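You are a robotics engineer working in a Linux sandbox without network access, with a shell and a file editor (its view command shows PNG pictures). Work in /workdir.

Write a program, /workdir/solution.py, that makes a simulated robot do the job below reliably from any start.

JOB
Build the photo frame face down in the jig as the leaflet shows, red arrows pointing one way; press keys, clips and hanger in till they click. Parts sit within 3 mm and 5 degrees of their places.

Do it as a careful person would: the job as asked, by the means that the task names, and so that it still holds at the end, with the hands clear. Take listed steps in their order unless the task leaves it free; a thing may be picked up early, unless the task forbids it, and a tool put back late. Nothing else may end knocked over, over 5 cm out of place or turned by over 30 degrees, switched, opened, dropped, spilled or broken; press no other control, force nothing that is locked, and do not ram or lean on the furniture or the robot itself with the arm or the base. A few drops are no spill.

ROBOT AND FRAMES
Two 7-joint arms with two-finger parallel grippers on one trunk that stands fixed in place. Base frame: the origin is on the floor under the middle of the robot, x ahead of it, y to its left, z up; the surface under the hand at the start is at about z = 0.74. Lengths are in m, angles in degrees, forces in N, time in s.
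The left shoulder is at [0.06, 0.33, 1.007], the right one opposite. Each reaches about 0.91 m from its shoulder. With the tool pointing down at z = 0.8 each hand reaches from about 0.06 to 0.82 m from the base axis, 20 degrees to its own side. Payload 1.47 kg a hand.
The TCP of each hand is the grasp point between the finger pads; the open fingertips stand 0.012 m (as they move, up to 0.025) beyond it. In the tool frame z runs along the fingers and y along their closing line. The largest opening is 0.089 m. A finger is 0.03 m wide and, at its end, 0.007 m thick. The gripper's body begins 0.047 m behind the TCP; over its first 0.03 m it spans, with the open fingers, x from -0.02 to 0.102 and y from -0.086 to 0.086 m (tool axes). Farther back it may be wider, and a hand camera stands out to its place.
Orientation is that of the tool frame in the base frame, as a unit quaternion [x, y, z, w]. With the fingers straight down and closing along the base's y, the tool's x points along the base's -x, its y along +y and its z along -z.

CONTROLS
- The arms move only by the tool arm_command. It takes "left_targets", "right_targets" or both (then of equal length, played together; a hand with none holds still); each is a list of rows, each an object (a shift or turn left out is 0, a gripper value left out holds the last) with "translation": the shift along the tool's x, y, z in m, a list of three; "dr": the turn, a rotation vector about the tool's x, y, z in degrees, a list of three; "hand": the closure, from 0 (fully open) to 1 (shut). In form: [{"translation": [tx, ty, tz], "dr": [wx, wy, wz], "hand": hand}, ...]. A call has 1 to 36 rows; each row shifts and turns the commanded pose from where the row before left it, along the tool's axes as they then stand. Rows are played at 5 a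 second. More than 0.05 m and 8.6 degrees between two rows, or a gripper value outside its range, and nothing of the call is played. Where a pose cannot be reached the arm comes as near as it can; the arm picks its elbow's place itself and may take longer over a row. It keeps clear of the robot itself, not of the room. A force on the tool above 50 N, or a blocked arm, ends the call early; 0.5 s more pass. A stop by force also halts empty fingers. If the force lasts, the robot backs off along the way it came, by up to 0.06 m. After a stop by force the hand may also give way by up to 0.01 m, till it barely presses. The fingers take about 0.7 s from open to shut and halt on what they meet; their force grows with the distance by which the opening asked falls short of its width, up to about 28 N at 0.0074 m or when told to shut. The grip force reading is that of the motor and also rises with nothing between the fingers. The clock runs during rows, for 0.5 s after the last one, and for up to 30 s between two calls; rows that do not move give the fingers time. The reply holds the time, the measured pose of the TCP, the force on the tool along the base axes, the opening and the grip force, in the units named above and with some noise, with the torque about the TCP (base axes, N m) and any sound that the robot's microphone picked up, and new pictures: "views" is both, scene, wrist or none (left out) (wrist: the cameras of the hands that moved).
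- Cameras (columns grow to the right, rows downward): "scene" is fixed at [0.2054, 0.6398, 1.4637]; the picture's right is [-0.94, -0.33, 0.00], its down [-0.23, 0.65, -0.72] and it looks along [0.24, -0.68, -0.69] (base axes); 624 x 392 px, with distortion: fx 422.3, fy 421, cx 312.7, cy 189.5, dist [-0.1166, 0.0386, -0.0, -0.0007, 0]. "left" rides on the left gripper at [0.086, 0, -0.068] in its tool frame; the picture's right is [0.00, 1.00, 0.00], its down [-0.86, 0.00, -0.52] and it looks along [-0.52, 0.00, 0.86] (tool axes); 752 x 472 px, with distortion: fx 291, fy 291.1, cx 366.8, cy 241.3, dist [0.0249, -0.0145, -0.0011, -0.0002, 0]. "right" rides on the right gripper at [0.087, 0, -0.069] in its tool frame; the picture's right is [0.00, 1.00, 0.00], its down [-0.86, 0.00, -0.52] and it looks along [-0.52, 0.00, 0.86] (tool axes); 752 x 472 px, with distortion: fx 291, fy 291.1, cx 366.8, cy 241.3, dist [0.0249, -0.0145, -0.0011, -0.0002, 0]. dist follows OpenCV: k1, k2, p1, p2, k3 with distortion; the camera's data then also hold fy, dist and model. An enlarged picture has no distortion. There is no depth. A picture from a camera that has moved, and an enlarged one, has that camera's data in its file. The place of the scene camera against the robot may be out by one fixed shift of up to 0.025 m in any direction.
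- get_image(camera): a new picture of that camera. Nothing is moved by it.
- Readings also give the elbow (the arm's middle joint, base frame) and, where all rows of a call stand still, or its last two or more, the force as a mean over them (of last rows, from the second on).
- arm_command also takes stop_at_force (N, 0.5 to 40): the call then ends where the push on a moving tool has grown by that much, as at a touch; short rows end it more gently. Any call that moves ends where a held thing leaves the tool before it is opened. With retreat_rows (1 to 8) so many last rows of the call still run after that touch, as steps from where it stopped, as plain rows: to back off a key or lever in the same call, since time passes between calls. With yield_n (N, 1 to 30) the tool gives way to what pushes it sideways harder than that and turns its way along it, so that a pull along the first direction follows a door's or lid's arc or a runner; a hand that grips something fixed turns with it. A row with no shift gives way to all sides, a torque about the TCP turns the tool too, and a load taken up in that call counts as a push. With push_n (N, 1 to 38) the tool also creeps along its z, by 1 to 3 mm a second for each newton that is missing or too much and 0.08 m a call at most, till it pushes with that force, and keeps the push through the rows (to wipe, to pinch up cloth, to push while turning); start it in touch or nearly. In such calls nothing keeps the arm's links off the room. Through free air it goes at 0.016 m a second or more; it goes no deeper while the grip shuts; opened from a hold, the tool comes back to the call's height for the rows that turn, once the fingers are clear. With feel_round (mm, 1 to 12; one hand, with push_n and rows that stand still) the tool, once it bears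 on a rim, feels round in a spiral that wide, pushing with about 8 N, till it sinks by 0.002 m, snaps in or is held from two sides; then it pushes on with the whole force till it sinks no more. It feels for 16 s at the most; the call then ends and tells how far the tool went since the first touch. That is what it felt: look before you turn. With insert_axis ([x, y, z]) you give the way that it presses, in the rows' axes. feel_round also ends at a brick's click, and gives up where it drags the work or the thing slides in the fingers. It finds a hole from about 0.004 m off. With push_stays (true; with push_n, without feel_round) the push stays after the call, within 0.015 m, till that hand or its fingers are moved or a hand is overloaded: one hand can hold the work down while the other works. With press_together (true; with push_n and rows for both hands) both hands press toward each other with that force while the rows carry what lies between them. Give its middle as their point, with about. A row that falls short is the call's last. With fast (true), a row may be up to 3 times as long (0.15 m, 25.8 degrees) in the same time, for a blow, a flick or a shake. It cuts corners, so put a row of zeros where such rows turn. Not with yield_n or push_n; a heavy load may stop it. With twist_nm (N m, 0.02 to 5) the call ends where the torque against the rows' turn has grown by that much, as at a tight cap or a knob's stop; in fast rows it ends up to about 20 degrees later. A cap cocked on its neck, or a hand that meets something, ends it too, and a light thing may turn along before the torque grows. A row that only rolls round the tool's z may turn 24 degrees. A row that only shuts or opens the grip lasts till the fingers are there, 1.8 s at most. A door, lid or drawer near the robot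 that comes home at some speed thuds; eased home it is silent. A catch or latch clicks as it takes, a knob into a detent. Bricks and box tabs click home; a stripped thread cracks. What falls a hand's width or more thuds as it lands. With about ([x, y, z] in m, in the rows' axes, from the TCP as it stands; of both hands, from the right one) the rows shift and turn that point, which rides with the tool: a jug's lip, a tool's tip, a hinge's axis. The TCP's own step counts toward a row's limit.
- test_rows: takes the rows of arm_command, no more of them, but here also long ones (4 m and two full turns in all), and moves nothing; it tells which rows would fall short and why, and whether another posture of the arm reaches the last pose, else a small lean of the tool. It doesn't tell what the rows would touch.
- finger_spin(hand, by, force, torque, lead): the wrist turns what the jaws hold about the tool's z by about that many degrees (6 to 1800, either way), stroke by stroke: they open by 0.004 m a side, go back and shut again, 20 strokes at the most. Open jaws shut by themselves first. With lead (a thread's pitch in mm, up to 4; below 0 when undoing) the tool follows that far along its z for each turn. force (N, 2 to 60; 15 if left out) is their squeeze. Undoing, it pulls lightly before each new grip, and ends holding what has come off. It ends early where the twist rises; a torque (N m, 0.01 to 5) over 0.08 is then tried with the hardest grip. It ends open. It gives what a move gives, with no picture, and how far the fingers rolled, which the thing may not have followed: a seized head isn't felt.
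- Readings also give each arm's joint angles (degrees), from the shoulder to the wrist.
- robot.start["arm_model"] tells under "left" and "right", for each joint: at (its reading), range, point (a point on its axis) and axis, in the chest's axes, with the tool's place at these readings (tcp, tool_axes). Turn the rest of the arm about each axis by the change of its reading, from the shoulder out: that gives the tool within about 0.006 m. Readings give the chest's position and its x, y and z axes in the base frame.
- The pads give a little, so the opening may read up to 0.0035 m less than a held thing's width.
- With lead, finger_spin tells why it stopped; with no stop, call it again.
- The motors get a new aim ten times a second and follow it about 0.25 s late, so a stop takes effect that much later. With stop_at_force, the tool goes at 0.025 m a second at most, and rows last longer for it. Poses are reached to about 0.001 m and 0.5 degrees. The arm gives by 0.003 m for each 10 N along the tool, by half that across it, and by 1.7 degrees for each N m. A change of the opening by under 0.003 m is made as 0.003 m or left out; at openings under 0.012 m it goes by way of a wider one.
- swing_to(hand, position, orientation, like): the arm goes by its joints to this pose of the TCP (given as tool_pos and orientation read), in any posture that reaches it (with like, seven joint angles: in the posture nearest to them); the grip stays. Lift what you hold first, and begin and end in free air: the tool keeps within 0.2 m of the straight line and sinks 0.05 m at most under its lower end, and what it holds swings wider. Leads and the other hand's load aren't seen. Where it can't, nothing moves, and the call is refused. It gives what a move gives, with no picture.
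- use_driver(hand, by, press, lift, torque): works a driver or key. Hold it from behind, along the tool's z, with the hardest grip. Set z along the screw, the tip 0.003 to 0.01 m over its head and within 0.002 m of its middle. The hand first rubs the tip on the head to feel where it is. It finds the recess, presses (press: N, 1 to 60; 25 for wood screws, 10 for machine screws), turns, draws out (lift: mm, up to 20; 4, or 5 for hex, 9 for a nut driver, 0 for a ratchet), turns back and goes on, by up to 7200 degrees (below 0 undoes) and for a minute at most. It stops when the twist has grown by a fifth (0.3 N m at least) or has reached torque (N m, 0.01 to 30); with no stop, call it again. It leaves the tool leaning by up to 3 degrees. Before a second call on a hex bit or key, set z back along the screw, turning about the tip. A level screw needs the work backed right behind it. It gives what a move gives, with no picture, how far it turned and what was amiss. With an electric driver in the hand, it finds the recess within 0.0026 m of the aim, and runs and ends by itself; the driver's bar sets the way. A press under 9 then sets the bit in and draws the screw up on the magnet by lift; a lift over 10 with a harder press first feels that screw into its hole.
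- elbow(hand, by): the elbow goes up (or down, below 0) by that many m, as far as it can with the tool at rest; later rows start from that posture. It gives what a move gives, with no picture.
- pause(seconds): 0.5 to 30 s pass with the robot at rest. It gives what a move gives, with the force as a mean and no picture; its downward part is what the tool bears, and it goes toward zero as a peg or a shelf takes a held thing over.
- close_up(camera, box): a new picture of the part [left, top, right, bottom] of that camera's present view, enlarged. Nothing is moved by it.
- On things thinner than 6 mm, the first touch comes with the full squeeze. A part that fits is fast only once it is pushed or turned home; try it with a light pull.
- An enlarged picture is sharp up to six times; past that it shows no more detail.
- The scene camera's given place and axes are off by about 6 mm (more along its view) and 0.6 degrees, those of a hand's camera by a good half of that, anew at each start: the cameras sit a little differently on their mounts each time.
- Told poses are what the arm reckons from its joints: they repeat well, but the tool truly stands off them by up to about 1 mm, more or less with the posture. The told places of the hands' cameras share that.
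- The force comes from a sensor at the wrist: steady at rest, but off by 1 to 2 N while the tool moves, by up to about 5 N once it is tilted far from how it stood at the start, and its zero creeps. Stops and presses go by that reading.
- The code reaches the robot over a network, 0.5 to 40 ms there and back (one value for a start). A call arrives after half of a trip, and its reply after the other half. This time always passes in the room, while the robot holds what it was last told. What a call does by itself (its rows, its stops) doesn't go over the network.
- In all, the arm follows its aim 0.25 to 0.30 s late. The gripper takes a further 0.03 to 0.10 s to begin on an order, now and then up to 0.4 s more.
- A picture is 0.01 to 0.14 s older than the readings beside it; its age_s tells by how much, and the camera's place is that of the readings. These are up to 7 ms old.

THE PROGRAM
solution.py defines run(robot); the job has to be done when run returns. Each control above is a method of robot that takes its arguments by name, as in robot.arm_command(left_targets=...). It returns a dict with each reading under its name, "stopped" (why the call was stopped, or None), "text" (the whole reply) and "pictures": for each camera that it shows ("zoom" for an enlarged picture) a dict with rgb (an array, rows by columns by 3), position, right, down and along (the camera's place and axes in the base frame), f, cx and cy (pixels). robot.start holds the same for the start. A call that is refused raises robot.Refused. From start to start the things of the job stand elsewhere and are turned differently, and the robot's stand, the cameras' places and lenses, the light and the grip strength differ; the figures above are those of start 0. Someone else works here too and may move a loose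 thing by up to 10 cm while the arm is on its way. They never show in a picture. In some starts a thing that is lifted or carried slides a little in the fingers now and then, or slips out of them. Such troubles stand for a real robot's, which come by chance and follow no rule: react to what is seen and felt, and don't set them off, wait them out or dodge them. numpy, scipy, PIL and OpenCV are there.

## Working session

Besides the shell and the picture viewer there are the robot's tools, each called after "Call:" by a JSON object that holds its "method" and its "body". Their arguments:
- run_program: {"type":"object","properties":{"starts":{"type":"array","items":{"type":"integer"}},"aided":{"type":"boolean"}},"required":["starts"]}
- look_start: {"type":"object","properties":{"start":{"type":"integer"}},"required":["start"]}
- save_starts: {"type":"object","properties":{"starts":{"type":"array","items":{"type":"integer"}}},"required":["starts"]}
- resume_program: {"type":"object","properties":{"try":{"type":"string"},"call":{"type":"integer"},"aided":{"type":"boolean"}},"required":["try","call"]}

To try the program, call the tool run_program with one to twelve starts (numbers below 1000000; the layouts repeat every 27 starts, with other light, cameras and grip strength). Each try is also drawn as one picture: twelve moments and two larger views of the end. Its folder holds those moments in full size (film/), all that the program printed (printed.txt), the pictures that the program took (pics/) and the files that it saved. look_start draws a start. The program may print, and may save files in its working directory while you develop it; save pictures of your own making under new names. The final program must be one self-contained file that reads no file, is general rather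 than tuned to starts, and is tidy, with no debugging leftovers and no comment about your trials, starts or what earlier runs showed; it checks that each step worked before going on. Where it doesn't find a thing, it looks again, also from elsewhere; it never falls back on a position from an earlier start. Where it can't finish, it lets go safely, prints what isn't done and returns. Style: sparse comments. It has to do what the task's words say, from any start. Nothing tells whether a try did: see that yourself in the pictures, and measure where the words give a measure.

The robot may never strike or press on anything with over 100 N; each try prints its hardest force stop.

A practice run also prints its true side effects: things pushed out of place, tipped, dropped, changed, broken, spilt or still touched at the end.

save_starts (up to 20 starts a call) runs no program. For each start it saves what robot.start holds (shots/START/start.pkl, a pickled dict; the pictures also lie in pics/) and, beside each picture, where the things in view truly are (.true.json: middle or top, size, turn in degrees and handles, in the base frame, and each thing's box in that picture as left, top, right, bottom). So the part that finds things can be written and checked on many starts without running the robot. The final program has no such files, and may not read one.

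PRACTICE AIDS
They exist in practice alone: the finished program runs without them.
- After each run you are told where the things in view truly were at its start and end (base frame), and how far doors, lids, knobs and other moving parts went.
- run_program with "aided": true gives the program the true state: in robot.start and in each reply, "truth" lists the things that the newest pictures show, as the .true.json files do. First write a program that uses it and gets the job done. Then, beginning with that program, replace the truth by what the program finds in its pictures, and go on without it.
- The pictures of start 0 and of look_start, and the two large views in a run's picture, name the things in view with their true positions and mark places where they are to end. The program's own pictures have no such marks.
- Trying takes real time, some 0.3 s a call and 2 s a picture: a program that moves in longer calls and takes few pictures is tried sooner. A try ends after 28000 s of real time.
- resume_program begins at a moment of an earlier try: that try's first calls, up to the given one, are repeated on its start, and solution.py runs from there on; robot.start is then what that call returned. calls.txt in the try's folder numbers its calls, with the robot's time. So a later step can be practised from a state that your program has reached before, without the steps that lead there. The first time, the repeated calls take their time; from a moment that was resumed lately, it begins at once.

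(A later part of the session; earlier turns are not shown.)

```bash
cd /workdir && cat src/i_build.py dev/tap.py dev/dv.py dev/lg.py dev/build.py dev/ed.py
```

```text
# ---------------------------------------------------------------- building the frame

ENTRY = {KEY: 0.012, CLIP: 0.007, HANGER: 0.003}
PINCH_DEPTH = 0.011


class Pinch:
    """Fingers pitched down over and under a sheet's edge, which lies toward -inward in the sheet's frame."""

    def __init__(self, kind, inward, along, pitch, flip):
        self.inward, self.pitch, self.flip, self.thickness = inward, pitch, flip, kind.size[2]
        self.length = abs(inward @ kind.size)
        self.edge = -inward * self.length / 2 + np.cross(EZ, inward) * along
        a = np.radians(pitch)
        self.opening = 0.002 + (self.thickness + 0.002 + PINCH_DEPTH * np.sin(a)) / np.cos(a)
        self.open = self.tool(pitch, self.opening, 0.002)
        self.shut = self.tool(0, self.thickness, 0)

    def tool(self, pitch, gap, play):
        R = turn(np.cross(EZ, self.inward), pitch)
        ahead, up = R @ self.inward, R @ EZ
        return pose(axes(self.flip * up, ahead), self.edge + up * (gap / 2 - play) - ahead * (fingertip(gap) - PINCH_DEPTH))

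    def propped(self, S, pitch):
        """The sheet at S, with the held edge raised about the far one."""
        return S @ shifted(turned(np.eye(4), turn(np.cross(EZ, self.inward), pitch), self.inward * self.length / 2), -self.inward * 0.002)

    def lowering(self, S, G, rim):
        """Tool poses and openings that let the held edge down on the lower pad, till that is just over rim."""
        a, start = np.radians(self.pitch), self.propped(S, self.pitch)
        depth = fingertip(self.thickness) - apply(inv(G), self.edge)[2]
        last = np.degrees(np.arcsin((rim + 0.001 - S[2, 3] + depth * np.sin(a) + 0.007 * np.cos(a)) / self.length))
        poses, gaps = [], []
        for pitch in np.linspace(self.pitch, last, 24):
            bend = np.radians(self.pitch - pitch)
            gaps.append(depth * np.tan(bend) + self.thickness / np.cos(bend) + 0.004)
            way = apply(self.propped(S, pitch), self.edge) - apply(start, self.edge) + start[:3, 2] * (gaps[-1] - self.thickness) / 2
            poses.append(backed(shifted(start @ G, way), fingertip(gaps[-1]) - fingertip(self.thickness)))
        return poses, gaps


class Builder(Hands):
    def __init__(self, robot):
        super().__init__(robot)
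        self.last_seen = None

    def sight_place(self, arm, place, marks, height, span):
        """Hover over the place, and give the tool's pose for it as this hand's camera sees place and part."""
        T = self.J @ place @ inv(arm.in_hand)
        P = apply(self.J, [*place[:2, 3], 0.03])
        views = self.two_views(arm, arm.aloft(T, EZ, arm.gap, height), [T], None, P, span)
        for view in views:
            view.blockers = view.blockers.only("own", "held", *[n for n, (k, _) in self.home.items() if marks is JIG_EDGES or k is CLIP])
        local = Wire(marks.segments - apply(inv(self.J), P))
        seen, score = refit(local, views, pose(self.J[:3, :3], P), (1, 1, 0.5, 0.05, 0.05, 0.6 if marks is BACK_MARKS else 0.15), P, widest=2)
        self.look_in_hand(arm)
        if score < 0.5:
            raise Failed(f"the place for the {arm.held.name} does not look as it should")
        return seen @ inv(pose(self.J[:3, :3], P)) @ self.J @ place @ inv(arm.in_hand)

    # ---- rails

    def put_rail(self, arm, place):
        T = self.sight_place(arm, place, JIG_EDGES, 0.04, 0.4)
        outward = (self.J @ place)[:3, 1]
        above = shifted(T, EZ * 0.024 + outward * 0.002)
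        arm.follow([above], step=0.012)
        arm.settle(above)
        for way in (-EZ * 0.011, -EZ * 0.003 - outward * 0.0016, -EZ * 0.014):
            if arm.touch(way, 8):
                break
        if arm.T[2, 3] - T[2, 3] > 0.0025:
            arm.withdraw(EZ * 0.02)
            self.rise(arm)
            return False
        self.let_go(arm)
        self.rise(arm)
        return True

    # ---- keys, clips and hanger

    def push_home(self, arm, clicks):
        """Push down harder and harder till a click is heard."""
        for force in (10, 17, 24, 31, 38):
            if arm.clicks == clicks:
                arm.touch(-EZ * (0.004 + 0.00035 * force), force, 0.0005)
        return arm.clicks > clicks

    def press(self, arm, P, R, clicks):
        """Press on the point P with the shut fingertips; leaning fingers press with their lower edge."""
        low_side = -np.sign(R[2, 0]) * (abs(R[2, 0]) > 0.03)
        T = pose(R, P - R @ [low_side * (HALF_FINGER - 0.0005), 0, fingertip(0)])
        arm.follow([raised(T, 0.014)], 0, still=3)
        arm.settle(raised(T, 0.014), 0.0007)
        arm.touch(-EZ * 0.018, 3)
        home = self.push_home(arm, clicks)
        arm.withdraw(EZ * 0.016)
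        return home

    def put_small(self, arm, place):
        kind, clicks = arm.held, arm.clicks
        entry = ENTRY[kind]
        T = self.sight_place(arm, place, BACK_MARKS if kind is HANGER else FRAME_EDGES, entry + 0.02, 0.06)
        top = apply(T @ arm.in_hand, EZ * kind.solid.points[:, 2].max())
        arm.follow([raised(T, entry + 0.004)], step=0.01)
        arm.settle(raised(T, entry + 0.004), 0.0003)
        arm.touch(-EZ * (entry + 0.006), 3, 0.0007)

        def entered():
            return arm.clicks > clicks or arm.T[2, 3] - T[2, 3] < max(entry - 0.003, entry / 2)
        if not entered():
            arm.play([arm.aim] * 2, push_n=9, feel_round=3.5, insert_axis=(-arm.aim[2, :3]).tolist())
        if not entered():
            arm.withdraw(EZ * 0.012)
            self.rise(arm)
            return False
        home = kind is not KEY and self.push_home(arm, clicks)
        self.let_go(arm)
        home = home or self.press(arm, top, T[:3, :3], clicks)
        self.rise(arm)
        if not home:
            raise Failed(f"the {kind.name} did not click")
        return True

    # ---- glass, photo and back

    def plan_pinch(self, part, place):
        kind, others, options = part.kind, self.room.without(part), []
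        for inward, flip in itertools.product((EX, -EX, EY, -EY), (1, -1)):
            for pitch, along in itertools.product((40, 48, 56, 62), (0, 0.018, -0.018)):
                pinch = Pinch(kind, inward, along, pitch, flip)
                T = part.T @ pinch.open
                if min(hand_room(others, backed(T, d), pinch.opening) for d in (0, 0.01, 0.02)) < 0.0012:
                    continue
                for arm, twin in itertools.product(self.arms, kind.twins):
                    lowering, gaps = pinch.lowering(self.J @ place @ twin, pinch.shut, self.J[2, 3] + 0.03)
                    postures = [arm.posture_for([T, backed(T, 0.06), raised(T, pinch.length)]),
                                arm.posture_for([lowering[-1], raised(lowering[0], 0.04)])]
                    if hand_room(others, lowering[-1], gaps[-1]) > 0 and all(q is not None and arm.links_clear(q) for q in postures):
                        options.append((sum(map(arm.strain, postures)) + 0.03 * pitch + 10 * abs(along), arm, pinch, place @ twin))
                break
        if not options:
            raise Failed(f"no way to take the {kind.name}")
        return min(options, key=lambda option: option[0])[1:]

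    def take_sheet(self, arm, part, pinch):
        kind, T = part.kind, part.T @ pinch.open
        self.use(arm)
        self.forget(part)
        self.last_seen = part.centre
        hover = arm.aloft(T, -T[:3, 2], pinch.opening, 0.05)
        views = self.two_views(arm, hover, [T, raised(T, pinch.length)], pinch.opening, apply(part.T, pinch.edge), 0.25)
        seen, score = refit(kind.model, views, part.T, (1.5, 1.5, 0.5, 0.2, 0.2, 0.5), part.centre)
        if score < 0.5:
            raise Failed(f"the {kind.name} is not where it was")
        self.close_in(arm, seen @ pinch.open)
        arm.set_gap(0, 4)
        arm.held, arm.in_hand = kind, inv(pinch.shut)
        arm.follow([arm.aloft(arm.aim, EZ, pinch.thickness)], step=0.006)
        self.check_hold(arm)

    def put_sheet(self, arm, place, pinch):
        """Set the far edge in the rebate, let the held edge down, and draw the lower finger from under it."""
        kind, S, watcher = arm.held, self.J @ place, arm.other
        propped, rim = pinch.propped(S, pinch.pitch), self.J[2, 3] + 0.03
        arm.travel(arm.aloft(propped @ pinch.shut, EZ, arm.gap), pinch.lowering(S, pinch.shut, rim)[0][::23], step=0.025)
        arm.rest()
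        to_watcher = self.jig_by[watcher] @ inv(self.J)
        expected = to_watcher @ arm.T @ arm.in_hand
        views = self.close_views(expected[:3, 3], 0.24, 0.3, 2, watcher, expected[:3, 2])
        self.park(watcher)
        self.check_hold(arm)
        if views:
            seen, score = refit(kind.model, views, expected, (4, 4, 1.5, 1, 1, 4), expected[:3, 3], expected, 5)
            if score > 0.6:
                arm.in_hand = inv(to_watcher @ arm.T) @ seen
        G = inv(arm.in_hand)
        above = raised(propped @ G, 0.014)
        arm.follow([above], step=0.012)
        arm.settle(above)
        arm.touch(-EZ * 0.018, 1.5, 0.0006)
        poses, gaps = pinch.lowering(S, G, rim)
        arm.held = None
        arm.play(poses, gaps)
        arm.follow([shifted(arm.aim, -S[:3, :3] @ pinch.inward * 0.015)], step=0.001)
        arm.follow([backed(raised(arm.aim, 0.02), 0.02)])
        self.rise(arm)
        return True

    # ---- the leaflet's steps

    def fit_part(self, part, place):
        """One attempt to get the part into its place; tells whether it went in."""
        kind = part.kind
        if kind in SHEETS:
            arm, pinch, place = self.plan_pinch(part, place)
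            self.take_sheet(arm, part, pinch)
            put = functools.partial(self.put_sheet, pinch=pinch)
        else:
            arm, put = self.take(part, place), self.put_rail if kind in RAILS else self.put_small
            if arm is None:
                return False
        self.last_seen = apply(self.J @ place, kind.middle)
        if not any(put(arm, place) for _ in range(3)):
            raise Failed(f"the {kind.name} does not go in")
        return True

    def recover(self):
        """Get both hands empty and into free air."""
        for arm in sorted(self.arms, key=lambda a: a.held is not None):
            arm.rest()
            if arm.held is not None and arm.gap < 0.0009:
                self.last_seen = np.r_[apply(arm.T @ arm.in_hand, arm.held.middle)[:2], self.J[2, 3] + 0.005]
                arm.held = None
            if self.air.distance(apply(arm.T, arm.outline(arm.gap))).min() < 0.008:
                if arm.held is None:
                    self.let_go(arm)
                self.rise(arm)
            if arm.held is not None:
                self.set_down(arm)

    def find(self, kind, count):
        """The loose parts of a kind; looks first where one was last seen, else where the board holds them."""
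        near, self.last_seen = self.last_seen, None
        if kind in SHEETS and not self.known(kind):
            self.inspect_flat(apply(self.J @ RESTS[kind], kind.middle), (kind,), self.J @ RESTS[kind])
        self.gather(kind, count, apply(self.J, STORES[kind]) if near is None else near)
        return self.known(kind)

    def step(self, items):
        """Bring the parts of one step of the leaflet to their places; tells whether all are there."""
        for _ in range(8 + 4 * len(items)):
            missing = [(name, kind, place) for name, (kind, place) in items.items() if name not in self.home]
            if not missing:
                return True
            name, kind, place = missing[0]
            try:
                parts = self.find(kind, sum(k is kind for _, k, _ in missing))
                if not parts:
                    print(f"No {kind.name} is to be seen.")
                    return False
                part = min(parts, key=lambda p: (p.tries, norm(p.centre - (self.J @ place)[:3, 3])))
                part.tries += 1
                if self.fit_part(part, place):
                    self.home[name], self.last_seen = (kind, place), None
            except Failed as trouble:
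                print(f"{name}: {trouble}; looking again.")
                self.recover()
        return all(name in self.home for name in items)


def numbered(places):
    return {kind.name + (f" {i + 1}" if len(places) > 1 else ""): (kind, T) for i, (kind, T) in enumerate(places)}


STEPS = [numbered(places) for places in (RAIL_PLACES, KEY_PLACES, *[[p] for p in SHEET_PLACES], CLIP_PLACES, HANGER_PLACES)]


def run(robot):
    builder = Builder(robot)
    try:
        builder.locate()
        all(builder.step(items) for items in STEPS)
    except Failed as trouble:
        print(f"Stopped: {trouble}.")
    for arm in builder.arms:
        builder.park(arm)
    missing = [name for items in STEPS for name in items if name not in builder.home]
    print("Not done: " + ", ".join(missing) + "." if missing else "The frame is built.")
import pickle,time,traceback,builtins
np.set_printoptions(precision=2,suppress=True,linewidth=200)
LOG=open('log.txt','w');DATA=[];TRUE={};FITS=[];B=[None];DEPTH=[0];T0=time.time()
def log(*a): print(' '*DEPTH[0]+' '.join(map(str,a)),file=LOG,flush=True)
def print(*a,**k):
    builtins.print(*a,**k)
    if 'file' not in k: log('!!!',*a)
NAMES={'key':'bow tie key','clip':'back clip','hanger':'toothed brass hanger','long rail':'long frame rail','short rail':'short frame rail','glass':'small glass pane','photo':'mounted photo','back':'photo back'}
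class Tap:
    n=0;pics=0;t=0
    def __init__(s,r): s.r=r
    def __getattr__(s,k):
        f=getattr(s.r,k)
        if k in('start','Refused'): return f
        def g(**a):
            o=f(**a);Tap.n+=1;Tap.t=o.get('time',Tap.t)
            if k in('get_image','close_up'): Tap.pics+=1;TRUE[Tap.pics-1]=o.get('truth')
            t=[l for l in o['text'].split('\n') if not any(l.startswith(k) for k in('left_','right_','chest','time','left joints','right joints'))]
            h='left' if 'left_targets' in a or a.get('hand')=='left' else 'right'
            x={q:a[q] for q in('stop_at_force','push_n','feel_round') if q in a}
            if k=='swing_to' or (x or t) and k=='arm_command' or k=='pause' and any('heard' in l for l in t):
                log('#',Tap.n,h[0],k if k!='arm_command' else '',list(x.values()),np.array(o[h+'_tool_pos'])*1000,o[h+'_wrist_force'],o[h+'_finger_gap'],'|'.join(t).split('; the commanded')[0][:230])
            return o
        return g
_vo=Arm.view_of
def view_of(self,pic):
    v=_vo(self,pic);v.index=Tap.pics-1;v.arm=self.name;v.call=Tap.n
    DATA.append(dict(index=v.index,arm=self.name,call=Tap.n,C=v.C,tool=v.tool,gap=self.gap,other=(self.other.T,self.other.gap),room={str(k):b for k,b in self.room.named.items()},pic={k:pic.get(k) for k in('f','fy','cx','cy','dist') if pic.get(k) is not None}))
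    return v
Arm.view_of=view_of
def rel(P): return (apply(inv(B[0].J),P)*1000).round() if B[0] and B[0].J is not None else P
def terr(kind,T):
    l=[t for t in TRUE.get(Tap.pics-1) or [] if t['name']==NAMES[kind.name]]
    if not l: return ''
    t=min(l,key=lambda t:norm(apply(T,kind.middle)-t['centre']))
    return f"err {((apply(T,kind.middle)-t['centre'])*1000).round(1)} tilt {np.degrees(np.arccos(np.clip(T[2,2],-1,1))):.0f}/{t['tilt']} yaw {heading(T[:,0]):.0f}/{t['yaw']}"
def show(x):
    if isinstance(x,(Arm,Kind)): return x.name
    if isinstance(x,Part): return f"<{x.kind.name} {rel(x.centre)} up {x.T[2,:3]} {terr(x.kind,x.T)}>"
    if isinstance(x,Grasp): return f"<G {x.arm.name} w{x.width*1000:.1f} {x.worth:.2f} z{x.G[:3,2]} in{inv(x.G)[:3,3]*1000}>"
    if isinstance(x,Pinch): return f"<pinch {x.inward} {x.pitch} {x.flip} {x.edge*1000}>"
    if isinstance(x,View): return f"v{x.index}"
    if isinstance(x,np.ndarray): return str(rel(x)) if x.shape==(3,) else f"T{(x[:3,3]*1000).round()}" if x.shape==(4,4) else ''
    if isinstance(x,(list,tuple)): return '['+' '.join(map(show,x))+']'
    return f'{x:.3g}' if isinstance(x,float) else str(x)
def trace(cls,*names):
    for name in names:
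        def w(self,*a,_f=getattr(cls,name),_n=name,**k):
            log(f'> {_n} #{Tap.n}',*map(show,a));DEPTH[0]+=1;t=time.process_time()
            try: r=_f(self,*a,**k)
            finally: DEPTH[0]-=1
            if r is not None or time.process_time()-t>3: log(f'< {_n}',show(r),f'{time.process_time()-t:.1f}s')
            return r
        setattr(cls,name,w)
_refit=refit
def refit(model,views,T,sigma,P,frame=None,*a,**k):
    S,sc=_refit(model,views,T,sigma,P,frame,*a,**k);kind=next((k for k in RAILS+SHEETS+SMALL if k.model is model),None);F=np.eye(3) if frame is None else frame[:3,:3]
    FITS.append((kind.name if kind else model.segments,[v.index for v in views],[{str(k):b for k,b in v.blockers.named.items()} for v in views],T,S,sc))
    if len(FITS)<2 or FITS[-2][1]!=FITS[-1][1] or sc>.6: log(f'fit{len(FITS)-1}',kind.name if kind else 'marks',show(views),f'{sc:.2f}',(apply(S@inv(T),P)-P)@F*1000,np.degrees(logm(S@inv(T)))@F,terr(kind,S) if kind else '')
    return S,sc
trace(Builder,*[n for n in 'locate inspect_small inspect_flat gather pick hand_over set_down direct_grasp handover_grasps put_rail put_small press plan_pinch take_sheet put_sheet recover fence check_places feel_height'.split() if hasattr(Builder,n)])
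trace(Arm,'calibrate')
_shut=Builder.shut_on
def shut_on(self,arm,*a):
    try: _shut(self,arm,*a)
    finally: log('shut',arm.gap,arm.force)
Builder.shut_on=shut_on
_init=Builder.__init__
def init(self,r): _init(self,r);B[0]=self
Builder.__init__=init
def dump(extra=None): pickle.dump((extra,DATA,TRUE),open('d.pkl','wb'));pickle.dump(FITS,open('f.pkl','wb'))
_run=run
def run(robot):
    try: _run(Tap(robot))
    except Exception: log(traceback.format_exc());builtins.print(traceback.format_exc()[-500:])
    finally: dump(B[0].J);print(f'calls {Tap.n} pics {Tap.pics} t {Tap.t:.0f} cpu {time.process_time():.0f} real {time.time()-T0:.0f}')
import sys,pickle;sys.path.insert(0,'/workdir/dev')
from lib import *
np.set_printoptions(precision=2,suppress=True,linewidth=200)
def mk(d):
    v=View.__new__(View);v.blockers=None;v.__dict__.update(d);return v
def load(run):
    J,D=pickle.load(open(f'/workdir/runs/{run}/d.pkl','rb'));return J,[mk(d) for d in D]
def grid(ims,cols=3,out='/tmp/m.png',scale=1):
    ims=[cv2.resize(i,None,fx=scale,fy=scale,interpolation=cv2.INTER_AREA) for i in ims]
    h=max(i.shape[0] for i in ims);w=max(i.shape[1] for i in ims)
    ims=[np.pad(i,((0,h-i.shape[0]),(0,w-i.shape[1]),(0,0))) for i in ims]
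    while len(ims)%cols: ims.append(ims[0]*0)
    cv2.imwrite(out,np.vstack([np.hstack(ims[k:k+cols]) for k in range(0,len(ims),cols)])[...,::-1])
def draw(v,model=None,T=None,im=None,col=(255,0,0),gamma=1):
    im=((v.rgb/255.)**gamma*255).astype('u1') if im is None else im
    if model is not None:
        for u in visible_outline(model,v,T)[1]: cv2.circle(im,tuple((u*8).round().astype(int)),8,col,-1,cv2.LINE_AA,3)
    return im
def rect(v,O,a,b,ra,rb,ppm,tick=5,gamma=.8):
    A,B=np.meshgrid(np.arange(ra[0],ra[1],1/ppm),np.arange(rb[0],rb[1],1/ppm))
    im=sample(v.rgb,v.project(O+(A[...,None]*np.array(a)+B[...,None]*np.array(b))*MM));im=((im/255.)**gamma*255).astype('u1')
    o=im.copy()
    for t in range(int(np.ceil(ra[0]/tick))*tick,int(ra[1]),tick):
        x=int(round((t-ra[0])*ppm));cv2.line(o,(x,0),(x,2000),(0,255,255),1)
    for t in range(int(np.ceil(rb[0]/tick))*tick,int(rb[1]),tick):
        x=int(round((t-rb[0])*ppm));cv2.line(o,(0,x),(2000,x),(0,255,255),1)
    im=cv2.addWeighted(im,.75,o,.25,0)
    for t in range(int(np.ceil(ra[0]/tick/2))*tick*2,int(ra[1]),tick*2): cv2.putText(im,str(t),(int((t-ra[0])*ppm)+1,11),0,.4,(255,0,0),1)
    for t in range(int(np.ceil(rb[0]/tick/2))*tick*2,int(rb[1]),tick*2): cv2.putText(im,str(t),(0,int((t-rb[0])*ppm)-1),0,.4,(255,0,0),1)
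    return im
def se3(x): return pose(expm(np.radians(x[3:6])),np.array(x[:3])*MM)
def pfit(make,x0,views,solid,reaches=(25,15,8,5,3,2),shade=None,prior=.3):
    x0=np.array(x0,float);n0=len(x0);x=np.r_[x0,np.zeros(2*len(views))]
    for reach in reaches:
        G=make(x[:n0]);W=np.vstack(G) if solid else np.reshape(G,(-1,3));O=[]
        for k,v in enumerate(views):
            sh=v.C[:3,:2]@x[n0+2*k:n0+2*k+2]*MM;uv=v.project(W+sh)
            if solid:
                E=[];o=0;H=[]
                for P in G:
                    h=cv2.convexHull(uv[o:o+len(P)].astype('f4'),returnPoints=False)[:,0]+o;o+=len(P);E+=list(zip(h,np.roll(h,-1)));H.append(uv[h])
                E=np.array(E)
            else: E=np.arange(len(W)).reshape(-1,2)
            l=norm(uv[E[:,1]]-uv[E[:,0]])+1e-9;e=np.cumsum(l);at=np.arange(2,e[-1],5);j=np.searchsorted(e,at);s=(1-(e[j]-at)/l[j])[:,None]
            a,b=E[j].T;d=unit(uv[b]-uv[a]);n=np.c_[d[:,1],-d[:,0]];u=v.project(W[a]+s*(W[b]-W[a])+sh);ok=v.shows(u)
            if solid:
                for h in H:
                    d=np.roll(h,-1,0)-h;N=np.c_[d[:,1],-d[:,0]];ok&=((u+1.5*n)@N.T-np.sum(h*N,1)).max(1)>0
            if not ok.any(): continue
            o,st=find_edges(v,u[ok],n[ok],reach,shade);O.append((k,v,a[ok],b[ok],s[ok],u[ok]+o[:,None]*n[ok],n[ok],st))
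        def f(x):
            G=make(x[:n0]);W=np.vstack(G) if solid else np.reshape(G,(-1,3))
            return np.concatenate([np.sum((v.project(W[a]+s*(W[b]-W[a])+v.C[:3,:2]@x[n0+2*k:n0+2*k+2]*MM)-o)*n,1)*st for k,v,a,b,s,o,n,st in O]+[np.tile(x[n0:]*1.0,60),(x[:n0]-x0)*prior])
        r=least_squares(f,x,loss='cauchy',f_scale=max(reach/4,.6),max_nfev=15);x=r.x
    print('med',np.median(abs(r.fun)).round(2),'shifts',abs(x[n0:]).max().round(2));return x[:n0]
import glob
class Run:
    def __init__(s,name):
        s.dir=glob.glob(f'/workdir/runs/{name}')[-1];s.name=s.dir.split('/')[-1];s.extra,s.D,s.true=pickle.load(open(s.dir+'/d.pkl','rb'))
        s.files=sorted((f for f in glob.glob(s.dir+'/pics/*.png') if '/000_' not in f),key=lambda f:int(f.split('/')[-1].split('_')[0]))
    def view(s,i):
        d=s.D[i];v=View(dict(d['pic'],rgb=cv2.imread(s.files[d['index']])[...,::-1]),d['C'],d['tool'],d['gap'])
        class A: pass
        a=A();a.room=Boxes();a.room.named=d['room'];a.gap=d['gap'];a.other=A();a.other.T,a.other.gap=d['other'];v.d=d
        return Arm.hide_robot(a,v)
    def tagged(s,tag): return [i for i,d in enumerate(s.D) if d.get('tag')==tag]
def runs(pat): return [Run(f.split('/')[-1]) for f in sorted(glob.glob('/workdir/runs/'+pat))]
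import sys,glob,re
f=sorted(glob.glob(f'/workdir/runs/{sys.argv[1]}/log.txt'))[-1];a,b=(int(x) for x in sys.argv[2:4]) if len(sys.argv)>2 else (0,1e9);n=0;last=None
for l in open(f):
    m=re.search(r'# ?(\d+)',l)
    if m: n=int(m[1])
    m=re.match(r'\s*fit\d+ [a-z ]+(\[[^]]*\])',l)
    if m and m[1]==last: continue
    last=m and m[1]
    if a<=n<=b and not re.search(r'swing_to \[\].*\d $|> gather|< gather|> direct_g|> handover_g|< put.*True|< press True',l):
        l=re.sub(r'stopped in row (\d+) \(\w+ hand\): (the force on the tool changed by as much as was asked)?',r'STOP\1 ',l)
        print(re.sub(r'(?<=\S) +',' ',l.rstrip()).replace('[ ','[')[:210])
import sys,glob
s='\n\n'.join(open(f).read() for f in sorted(glob.glob('/workdir/src/*.py')))
for e in sys.argv[1:]: s+='\n\n'+open(f'/workdir/dev/{e}.py').read()
compile(s,'solution.py','exec')
open('/workdir/solution.py','w').write(s)
open('/workdir/dev/lib.py','w').write('\n\n'.join(open(f).read() for f in sorted(glob.glob('/workdir/src/*.py'))))
def sub(f,a,b,n=1):
    f='/workdir/'+f;s=open(f).read();assert a in s,(f,a);open(f,'w').write(s.replace(a,b) if n==0 else s.replace(a,b,n))
```

```bash
cd /workdir && python3 dev/lg.py 016_start0 0 620 | head -170; ls runs/016_start0 | head; ls runs/016_start0/film
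```

```text
> locate #0
 > fence #6 None
 > calibrate #11
 < calibrate True 0.1s
 > fence #21 None
 > calibrate #24
 < calibrate True 0.1s
 > fence #32 None
< locate None 4.1s
 > inspect_flat #37 [10. 382. 9.] [long rail short rail]
 < inspect_flat v10 2.3s
 > inspect_flat #43 [10. 238. 10.] [long rail short rail]
 < inspect_flat v12 2.0s
< direct_grasp <G right w30.0 2.05 z[0. 0. -1.] in[0. -3. 37.47]> 0.1s
> pick #49 <long rail [10. 166. 10.] up [-0. -0.01 1. ] err [0.4 0.5 -1.3] tilt 1/0 yaw 0/0.0> <G right w30.0 2.05 z[0. 0. -1.] in[0. -3. 37.47]>
 fit0 long rail [v14 v15] 1.00 [-0.55 -0.02 1.07] [0.27 -0.2 -0.12] err [-0.2 0.5 -0.3] tilt 0/0 yaw 0/0.0
 # 62 r [3.5] [554.3 86.2 786.7] [0.1, 0.1, 0.1] 0.0348
 shut 0.0299 [-0.1 0.3 0.1]
> put_rail #66 right T[0. -64. 10.]
 fit1 marks [v16 v17] 0.94 [-0.33 0.07 0.24] [0.01 0.02 -0.09]
 fit2 long rail [v18] 0.97 [0.41 -0.03 -0.1 ] [-0.05 -0.16 0.13] err [0.2 1.1 -0.1] tilt 0/0 yaw -180/-180.0
 # 79 r [8] [544.3 -149.5 808.2] [0.0, 0.2, -0.4] 0.0299
 # 80 r [8] [543.8 -148.4 805.3] [-0.2, 0.5, 0.0] 0.0299
 # 81 r [8] [544.8 -147.8 795. ] [-0.3, 0.0, 0.7] 0.0299 STOP14
< direct_grasp <G left w30.0 2.05 z[0. 0. -1.] in[-0. 3. 37.47]> 0.0s
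> pick #84 <long rail [10. 381. 9.] up [-0. 0.01 1. ] err [-0.3 0.7 -1.5] tilt 1/0 yaw 0/0.0> <G left w30.0 2.05 z[0. 0. -1.] in[-0. 3. 37.47]>
 fit3 long rail [v19 v20] 1.00 [-0.84 -0.82 0.3 ] [-0.03 -0.39 -0.02] err [-1.1 -0.1 -1.2] tilt 1/0 yaw 0/0.0
 # 96 l [3.5] [553.8 301.9 785.7] [0.1, 0.3, 0.7] 0.0356
 shut 0.0304 [0.3 0.2 0.8]
> put_rail #100 left T[0. 64. 10.]
 fit4 marks [v21 v22] 0.99 [-1.23 0.25 0.37] [-0.01 0. 0.04]
 fit5 long rail [v23] 0.76 [0.05 -0.03 -0.9 ] [-0.06 -0.11 0.3 ] err [-2.9 -0.6 -2. ] tilt 0/4 yaw -0/0.0
 # 113 l [8] [542.7 -13.4 807.1] [0.0, 0.1, -0.2] 0.0304
 # 114 l [8] [542.3 -15.3 804.2] [-0.1, 0.6, 0.0] 0.0304
 # 115 l [8] [543.1 -15.8 794.5] [-1.2, 0.7, 7.0] 0.0304
< direct_grasp <G right w30.0 2.01 z[0. 0. -1.] in[-0. -3. 37.47]> 0.1s
> pick #118 <short rail [10. 238. 11.] up [-0. 0.01 1. ] err [0.1 0.6 -1. ] tilt 1/0 yaw 0/0.0> <G right w30.0 2.01 z[0. 0. -1.] in[-0. -3. 37.47]>
 fit24 short rail [v24] 1.00 [-0.33 -0.05 0.73] [-0.62 -0.23 -0.15] err [-0.3 0.6 -0.3] tilt 0/0 yaw 0/0.0
 # 128 r [3.5] [554.8 158.1 786.1] [-0.1, 0.2, 0.3] 0.0359
 shut 0.0299 [0. 0.1 0.2]
> put_rail #132 right T[89. 0. 10.]
 fit25 marks [v25 v26] 0.98 [-0.38 0.17 0.8 ] [-0.02 0.03 0.14]
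 fit26 short rail [v27] 0.94 [0.48 -0.03 0.03] [-0.07 -0.09 0.09] err [0.2 0.4 -0.7] tilt 0/1 yaw -90/-90.0
 # 145 r [8] [638.8 -80.7 809.2] [-0.1, 0.1, -0.2] 0.0299
 # 146 r [8] [637. -80.9 806.3] [0.1, 0.2, -0.3] 0.0299
 # 147 r [8] [636.2 -81. 805.1] [-0.4, 0.1, -0.1] 0.0299 STOP7
< put_rail False 0.2s
> put_rail #149 right T[89. 0. 10.]
 fit27 marks [v28 v29] 0.95 [-0.39 0.22 0.81] [-0.02 0.03 0.12]
 fit28 short rail [v30] 0.96 [0.08 -0.01 -0.07] [-0.02 0.07 -0.01] err [-0.4 0.4 -0.1] tilt 0/0 yaw -90/-90.0
 # 158 r [8] [639. -80.8 809. ] [-0.1, 0.2, -0.3] 0.0299
 # 159 r [8] [637.4 -80.5 806.2] [-0.2, 0.3, -0.3] 0.0299
 # 160 r [8] [637.2 -80.4 805.9] [-0.5, 0.2, 0.0] 0.0299 STOP6
< put_rail False 0.1s
> put_rail #162 right T[89. 0. 10.]
 fit29 marks [v31 v32] 0.95 [-0.3 0.31 0.86] [-0.01 0.03 0.11]
 fit30 short rail [v33] 0.96 [0.02 -0. -0.04] [-0.01 0.01 -0.01] err [-0.1 0.3 -0.6] tilt 0/0 yaw -90/-90.0
 # 174 r [8] [638. -80.6 809.9] [-0.2, 0.3, -0.4] 0.0299
 # 175 r [8] [636.8 -80.6 806.5] [-0.1, 0.1, -0.4] 0.0299
 # 176 r [8] [636.4 -80.9 795.3] [-2.1, -0.8, 5.0] 0.0299
< direct_grasp <G left w30.0 2.08 z[0. 0. -1.] in[0. 3. 37.47]> 0.1s
> pick #179 <short rail [10. 309. 10.] up [-0. -0. 1.] err [-0.1 0.6 -1.2] tilt 0/0 yaw 0/0.0> <G left w30.0 2.08 z[0. 0. -1.] in[0. 3. 37.47]>
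 fit31 short rail [v34 v35] 1.00 [-0.88 -1.04 -0.16] [-0.21 -0.38 -0.01] err [-1. -0.4 -1.3] tilt 0/0 yaw 0/0.0
 # 191 l [3.5] [554.6 229.9 785.5] [0.3, 0.0, 1.4] 0.0364
 shut 0.0 [-0.1 0.2 -0.1]
!!! short rail 4: the fingers did not close on the short rail; looking again.
> recover #194
 > inspect_flat #202 [47. 268. 11.] [long rail short rail]
 < inspect_flat v37 1.6s
< direct_grasp <G left w30.0 2.08 z[0. 0. -1.] in[0. 3. 37.47]> 0.0s
> pick #208 <short rail [47. 269. 11.] up [-0. 0.01 1. ] err [-0.4 -0.8 -1.1] tilt 0/0 yaw 1/1.0> <G left w30.0 2.08 z[0. 0. -1.] in[0. 3. 37.47]>
 fit32 short rail [v39 v40] 0.99 [-0.7 -0.12 -0.22] [-0.49 -0.34 0.01] err [-1.1 -0.9 -1.3] tilt 0/0 yaw 1/1.0
 # 220 l [3.5] [590.4 189.6 785.5] [-0.1, -0.2, 1.0] 0.0359
 shut 0.0307 [-0.3 0.3 1.2]
> put_rail #224 left T[-89. 0. 10.]
 fit33 marks [v41 v42] 0.95 [-0.5 -0.15 0.78] [-0.01 -0.03 0.18]
 fit34 short rail [v43] 0.88 [0.48 0.07 -0.53] [0.23 -1.44 -0.31] err [0.4 -2.5 -2.7] tilt 2/6 yaw 91/91.0
 # 237 l [8] [450.7 -83.8 807.4] [-0.1, 0.1, -0.1] 0.0307
 # 238 l [8] [452.3 -83.8 805.3] [0.0, 0.0, -0.4] 0.0307
 # 239 l [8] [452.9 -83.6 794.8] [0.7, 1.1, 6.2] 0.0307
 > inspect_small #245 [-205. 114. -4.] dark
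 < inspect_small <clip [-211. 110. -4.] up [0.96 -0.07 -0.28] err [0.1 -0.8 -1.3] tilt 106/106 yaw -44/136.0> 1.7s
 > inspect_small #256 [-167. 133. 5.] dark
 < inspect_small <key [-168. 134. 7.] up [-0.01 0.01 1. ] err [0.1 -0.6 -0.3] tilt 1/0 yaw -91/134.0> 1.5s
 > inspect_small #267 [-162. 339. 4.] dark
 < inspect_small <key [-166. 344. 7.] up [0. -0.01 1. ] err [-0. -0.4 -0.4] tilt 1/0 yaw 135/-180.0> 1.6s
 > inspect_small #278 [-225. 236. -4.] dark
 > inspect_small #293 [-137. 406. 4.] dark
 < inspect_small <key [-138. 406. 7.] up [-0. 0.01 1. ] err [-0.2 -0.4 -0.3] tilt 0/0 yaw -135/-90.0> 1.5s
 > inspect_small #304 [-34. 424. 4.] dark
 < inspect_small <key [-33. 425. 7.] up [-0.01 -0.01 1. ] err [0.1 -0.2 -0.7] tilt 0/0 yaw 166/-149.0> 1.5s
 > inspect_small #315 [-224. 360. -4.] dark
< direct_grasp <G right w9.7 2.15 z[0. 0. -1.] in[5. 0. 24.99]> 0.3s
> pick #327 <key [-168. 134. 7.] up [-0.01 0.01 1. ] err [0.1 -0.6 -0.3] tilt 1/0 yaw -91/134.0> <G right w9.7 2.15 z[0. 0. -1.] in[5. 0. 24.99]>
 fit35 key [v67 v68] 0.92 [-0.41 0.64 0.6 ] [-1.95 1.11 -0.25] err [-0.3 0. 0.3] tilt 1/0 yaw -91/134.0
 # 342 r [3.5] [377. 57.1 779.6] [-0.5, 0.2, 0.0] 0.0151
 shut 0.0099 [-0.5 0.2 0. ]
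> put_small #346 right T[92. -67. 24.]
 fit36 marks [v69 v70] 0.80 [0.19 0.13 -0.12] [0.02 0.02 0.21]
 fit37 key [v71] 0.79 [0.16 -0. 0.06] [0.3 -0.15 0.09] err [0.5 0.9 -0.3] tilt 0/1 yaw 45/-90.0
 # 359 r [3] [633. -150.4 802.8] [-0.3, 0.4, 0.7] 0.0099 STOP18
 > press #361 right [92. -67. 30.] 0
  # 365 r [3] [637.2 -147.8 803.4] [-0.7, 0.2, 0.8] 0.0 STOP16
  # 366 r [10] [637. -148. 803.3] [-0.1, 0.3, 1.3] 0.0 STOP15
  # 367 r [17] [638.2 -147.3 802.4] [-5.2, -1.4, 14.6] 0.0 heard: snap
< direct_grasp <G right w9.7 2.15 z[0. 0. -1.] in[5. 0. 24.99]> 0.3s
> pick #369 <key [-165. 342. 6.] up [-0. 0.01 1. ] err [-0. -0.4 -0.4] tilt 1/0 yaw -45/-180.0> <G right w9.7 2.15 z[0. 0. -1.] in[5. 0. 24.99]>
 fit56 key [v72 v73] 0.87 [-0.44 0.65 0.4 ] [-0.99 0.48 0.23] err [-0.4 0.2 -0. ] tilt 1/0 yaw -45/-180.0
 # 381 r [3.5] [375. 264.5 779.9] [-0.5, 0.2, 0.2] 0.0148
 shut 0.0099 [-0.6 0.2 0.3]
> put_small #385 right T[92. 67. 24.]
 fit57 marks [v74 v75] 0.85 [0.3 -0.17 1.51] [-0. -0.02 -0.21]
 fit58 key [v76] 0.82 [0.17 0.05 -0.3 ] [0.02 0.67 -0.27] err [-0.4 0.2 -0.5] tilt 1/1 yaw -45/-180.0
 # 398 r [3] [633. -10.4 803.1] [-0.5, 0.4, 0.5] 0.0099 STOP21
 > press #400 right [92. 67. 31.] 1
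  # 402 r [3] [637.6 -13.8 803.6] [-0.6, 0.2, 0.8] 0.0 STOP17
  # 403 r [10] [638. -13.3 803.5] [-0.7, 0.2, 1.6] 0.0 STOP15
  # 404 r [17] [638.1 -13.2 802.5] [-5.4, -2.4, 13.6] 0.0 heard: snap
< direct_grasp <G left w9.7 2.14 z[0. 0. -1.] in[5. 0. 24.99]> 0.3s
> pick #406 <key [-137. 404. 7.] up [-0. 0.01 1. ] err [-0.2 -0.4 -0.3] tilt 0/0 yaw -135/-90.0> <G left w9.7 2.14 z[0. 0. -1.] in[5. 0. 24.99]>
 fit59 key [v77 v78] 0.95 [0.36 0.48 -0.68] [-0.39 0.23 -0.13] err [0.2 0.1 -1. ] tilt 1/0 yaw -135/-90.0
 # 419 l [3.5] [410.4 326.7 778.4] [0.4, 0.2, 0.0] 0.0148
 shut 0.0099 [0.7 0.1 -0.2]
> put_small #423 left T[-92. -67. 24.]
 fit60 marks [v79 v80] 0.86 [-1.13 1.04 -0.13] [-0.03 -0.02 -0.05]
 fit61 key [v81] 0.87 [-0.13 -0.04 -1.19] [-0.25 0.08 -0.03] err [-1.2 0.1 -1.9] tilt 0/1 yaw -45/0.0
 # 436 l [3] [448.8 -145.3 803.2] [0.3, 0.1, 0.5] 0.0099 STOP17
 > press #438 left [-93. -66. 30.] 2
  # 442 l [3] [452.4 -149.3 803.8] [0.1, 0.3, 0.6] 0.0 STOP15
  # 443 l [10] [452.7 -149.6 803.8] [0.1, 0.1, 1.4] 0.0 STOP14
  # 444 l [17] [452.8 -149.7 802.4] [-2.1, 4.6, 14.1] 0.0 heard: snap
< direct_grasp <G left w9.7 2.15 z[0. 0. -1.] in[5. 0. 24.99]> 0.3s
> pick #446 <key [-33. 425. 7.] up [-0.01 -0.01 1. ] err [0.1 -0.2 -0.7] tilt 0/0 yaw 166/-149.0> <G left w9.7 2.15 z[0. 0. -1.] in[5. 0. 24.99]>
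 fit62 key [v82 v83] 0.86 [-0.91 -0.27 -0.49] [-1.01 -2.48 0.17] err [-0.8 -0.5 -1.2] tilt 3/0 yaw 166/-149.0
 # 458 l [3.5] [504.1 343.4 777.9] [0.3, 0.1, 0.3] 0.0148
 shut 0.0099 [0.3 0.4 0.1]
> put_small #462 left T[-92. 67. 24.]
 fit63 marks [v84 v85] 0.82 [-1.27 0.92 0.6 ] [-0. -0. 0.46]
 fit64 key [v86] 0.89 [0.63 -0.03 -0.98] [-0.14 -1.12 -0.15] err [0.1 -0.1 -1.5] tilt 1/3 yaw 45/90.0
 # 475 l [3] [456.4 -10.5 803.4] [-0.4, 0.3, 0.8] 0.0099 STOP17
 > press #477 left [-93. 68. 30.] 3
  # 479 l [3] [452.7 -14.4 803.7] [0.4, 0.3, 0.7] 0.0 STOP16
  # 480 l [10] [452.8 -14.7 803.6] [0.1, 0.5, 1.3] 0.0 STOP12
  # 481 l [17] [452.7 -15.2 802.7] [-0.8, 0.9, 1.7] 0.0 heard: snap|STOP20
> inspect_flat #483 [85. -215. 26.] [glass] T[631. -298. 772.]
< inspect_flat v87 0.2s
> plan_pinch #490 <glass [86. -215. 26.] up [-0. 0. 1.] err [0.4 1. -1.3] tilt 0/0 yaw 90/0.0> T[0. 0. 22.]
< plan_pinch [right <pinch [1. 0. 0.] 40 1 [-76. -18. -0.]> T[0. 0. 22.]] 0.7s
> take_sheet #490 right <glass [86. -215. 26.] up [-0. 0. 1.] err [0.4 1. -1.3] tilt 0/0 yaw 90/0.0> <pinch [1. 0. 0.] 40 1 [-76. -18. -0.]>
 fit65 glass [v89 v90] 0.98 [-0.13 0.12 0.3 ] [0.11 -0.19 -0.04] err [0.3 1.1 -1. ] tilt 0/0 yaw 90/0.0
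 # 502 r [3.5] [648. -378. 787.] [-1.1, 0.7, 0.2] 0.0164
> put_sheet #506 right T[0. 0. 22.]
 fit66 glass [v91 v92] 0.96 [-1.4 1.8 -0.48] [-0.34 0.65 -0.27] err [-1.1 -0.4 0. ] tilt 40/40 yaw -0/-90.0
 # 522 r [1.5] [494.1 -100.4 875.9] [-0.8, 0.6, 0.3] 0.0021 STOP23
> inspect_flat #526 [-45. -215. 26.] [photo] T[500. -296. 773.]
< inspect_flat v93 0.2s
> plan_pinch #533 <photo [-45. -216. 27.] up [-0. -0. 1.] err [-0.1 0.2 0.1] tilt 0/0 yaw 90/0.0> T[0. 0. 24.]
< plan_pinch [right <pinch [1. 0. 0.] 40 1 [-76. 0. 0.]> T[0. 0. 24.]] 0.5s
> take_sheet #533 right <photo [-45. -216. 27.] up [-0. -0. 1.] err [-0.1 0.2 0.1] tilt 0/0 yaw 90/0.0> <pinch [1. 0. 0.] 40 1 [-76. 0. 0.]>
 fit67 photo [v95 v96] 1.00 [0.19 0.01 -0.52] [0.12 0.04 -0.04] err [0.1 0.2 -0.5] tilt 0/0 yaw 90/0.0
 # 545 r [3.5] [500. -378.7 787.5] [-1.3, 0.6, 0.4] 0.0164
> put_sheet #549 right T[0. 0. 24.]
 fit68 photo [v97 v98] 1.00 [-1.08 2.19 -0.29] [-0.26 0.11 0.49] err [-1.1 -0.7 -0.4] tilt 40/40 yaw 0/-90.0
 # 565 r [1.5] [493.3 -82.2 882.2] [-0.4, 0.7, 0.6] 0.0021 STOP19
> inspect_flat #569 [25. -370. 27.] [back] T[570. -451. 773.]
< inspect_flat v99 1.5s
> plan_pinch #576 <back [24. -409. 18.] up [0.01 0.47 0.88] err [0.6 0.9 -0.5] tilt 28/29 yaw -0/-90.0> T[0. 0. 26.]
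< plan_pinch [right <pinch [1. 0. 0.] 40 -1 [-76. 18. 0.]> T[0. 0. 26.]] 0.2s
> take_sheet #576 right <back [24. -409. 18.] up [0.01 0.47 0.88] err [0.6 0.9 -0.5] tilt 28/29 yaw -0/-90.0> <pinch [1. 0. 0.] 40 -1 [-76. 18. 0.]>
 fit69 back [v101 v102] 0.98 [0.59 0.34 0.37] [0.62 0.22 0.02] err [1.2 1.2 -0.1] tilt 29/29 yaw -0/-90.0
calls.txt
d.pkl
f.pkl
film
film.png
log.txt
pics
printed.txt
solution.py
00_0s.png
01_83s.png
02_141s.png
03_278s.png
04_544s.png
05_835s.png
06_1028s.png
07_1423s.png
08_1969s.png
09_2572s.png
10_2851s.png
11_3303s.png
```

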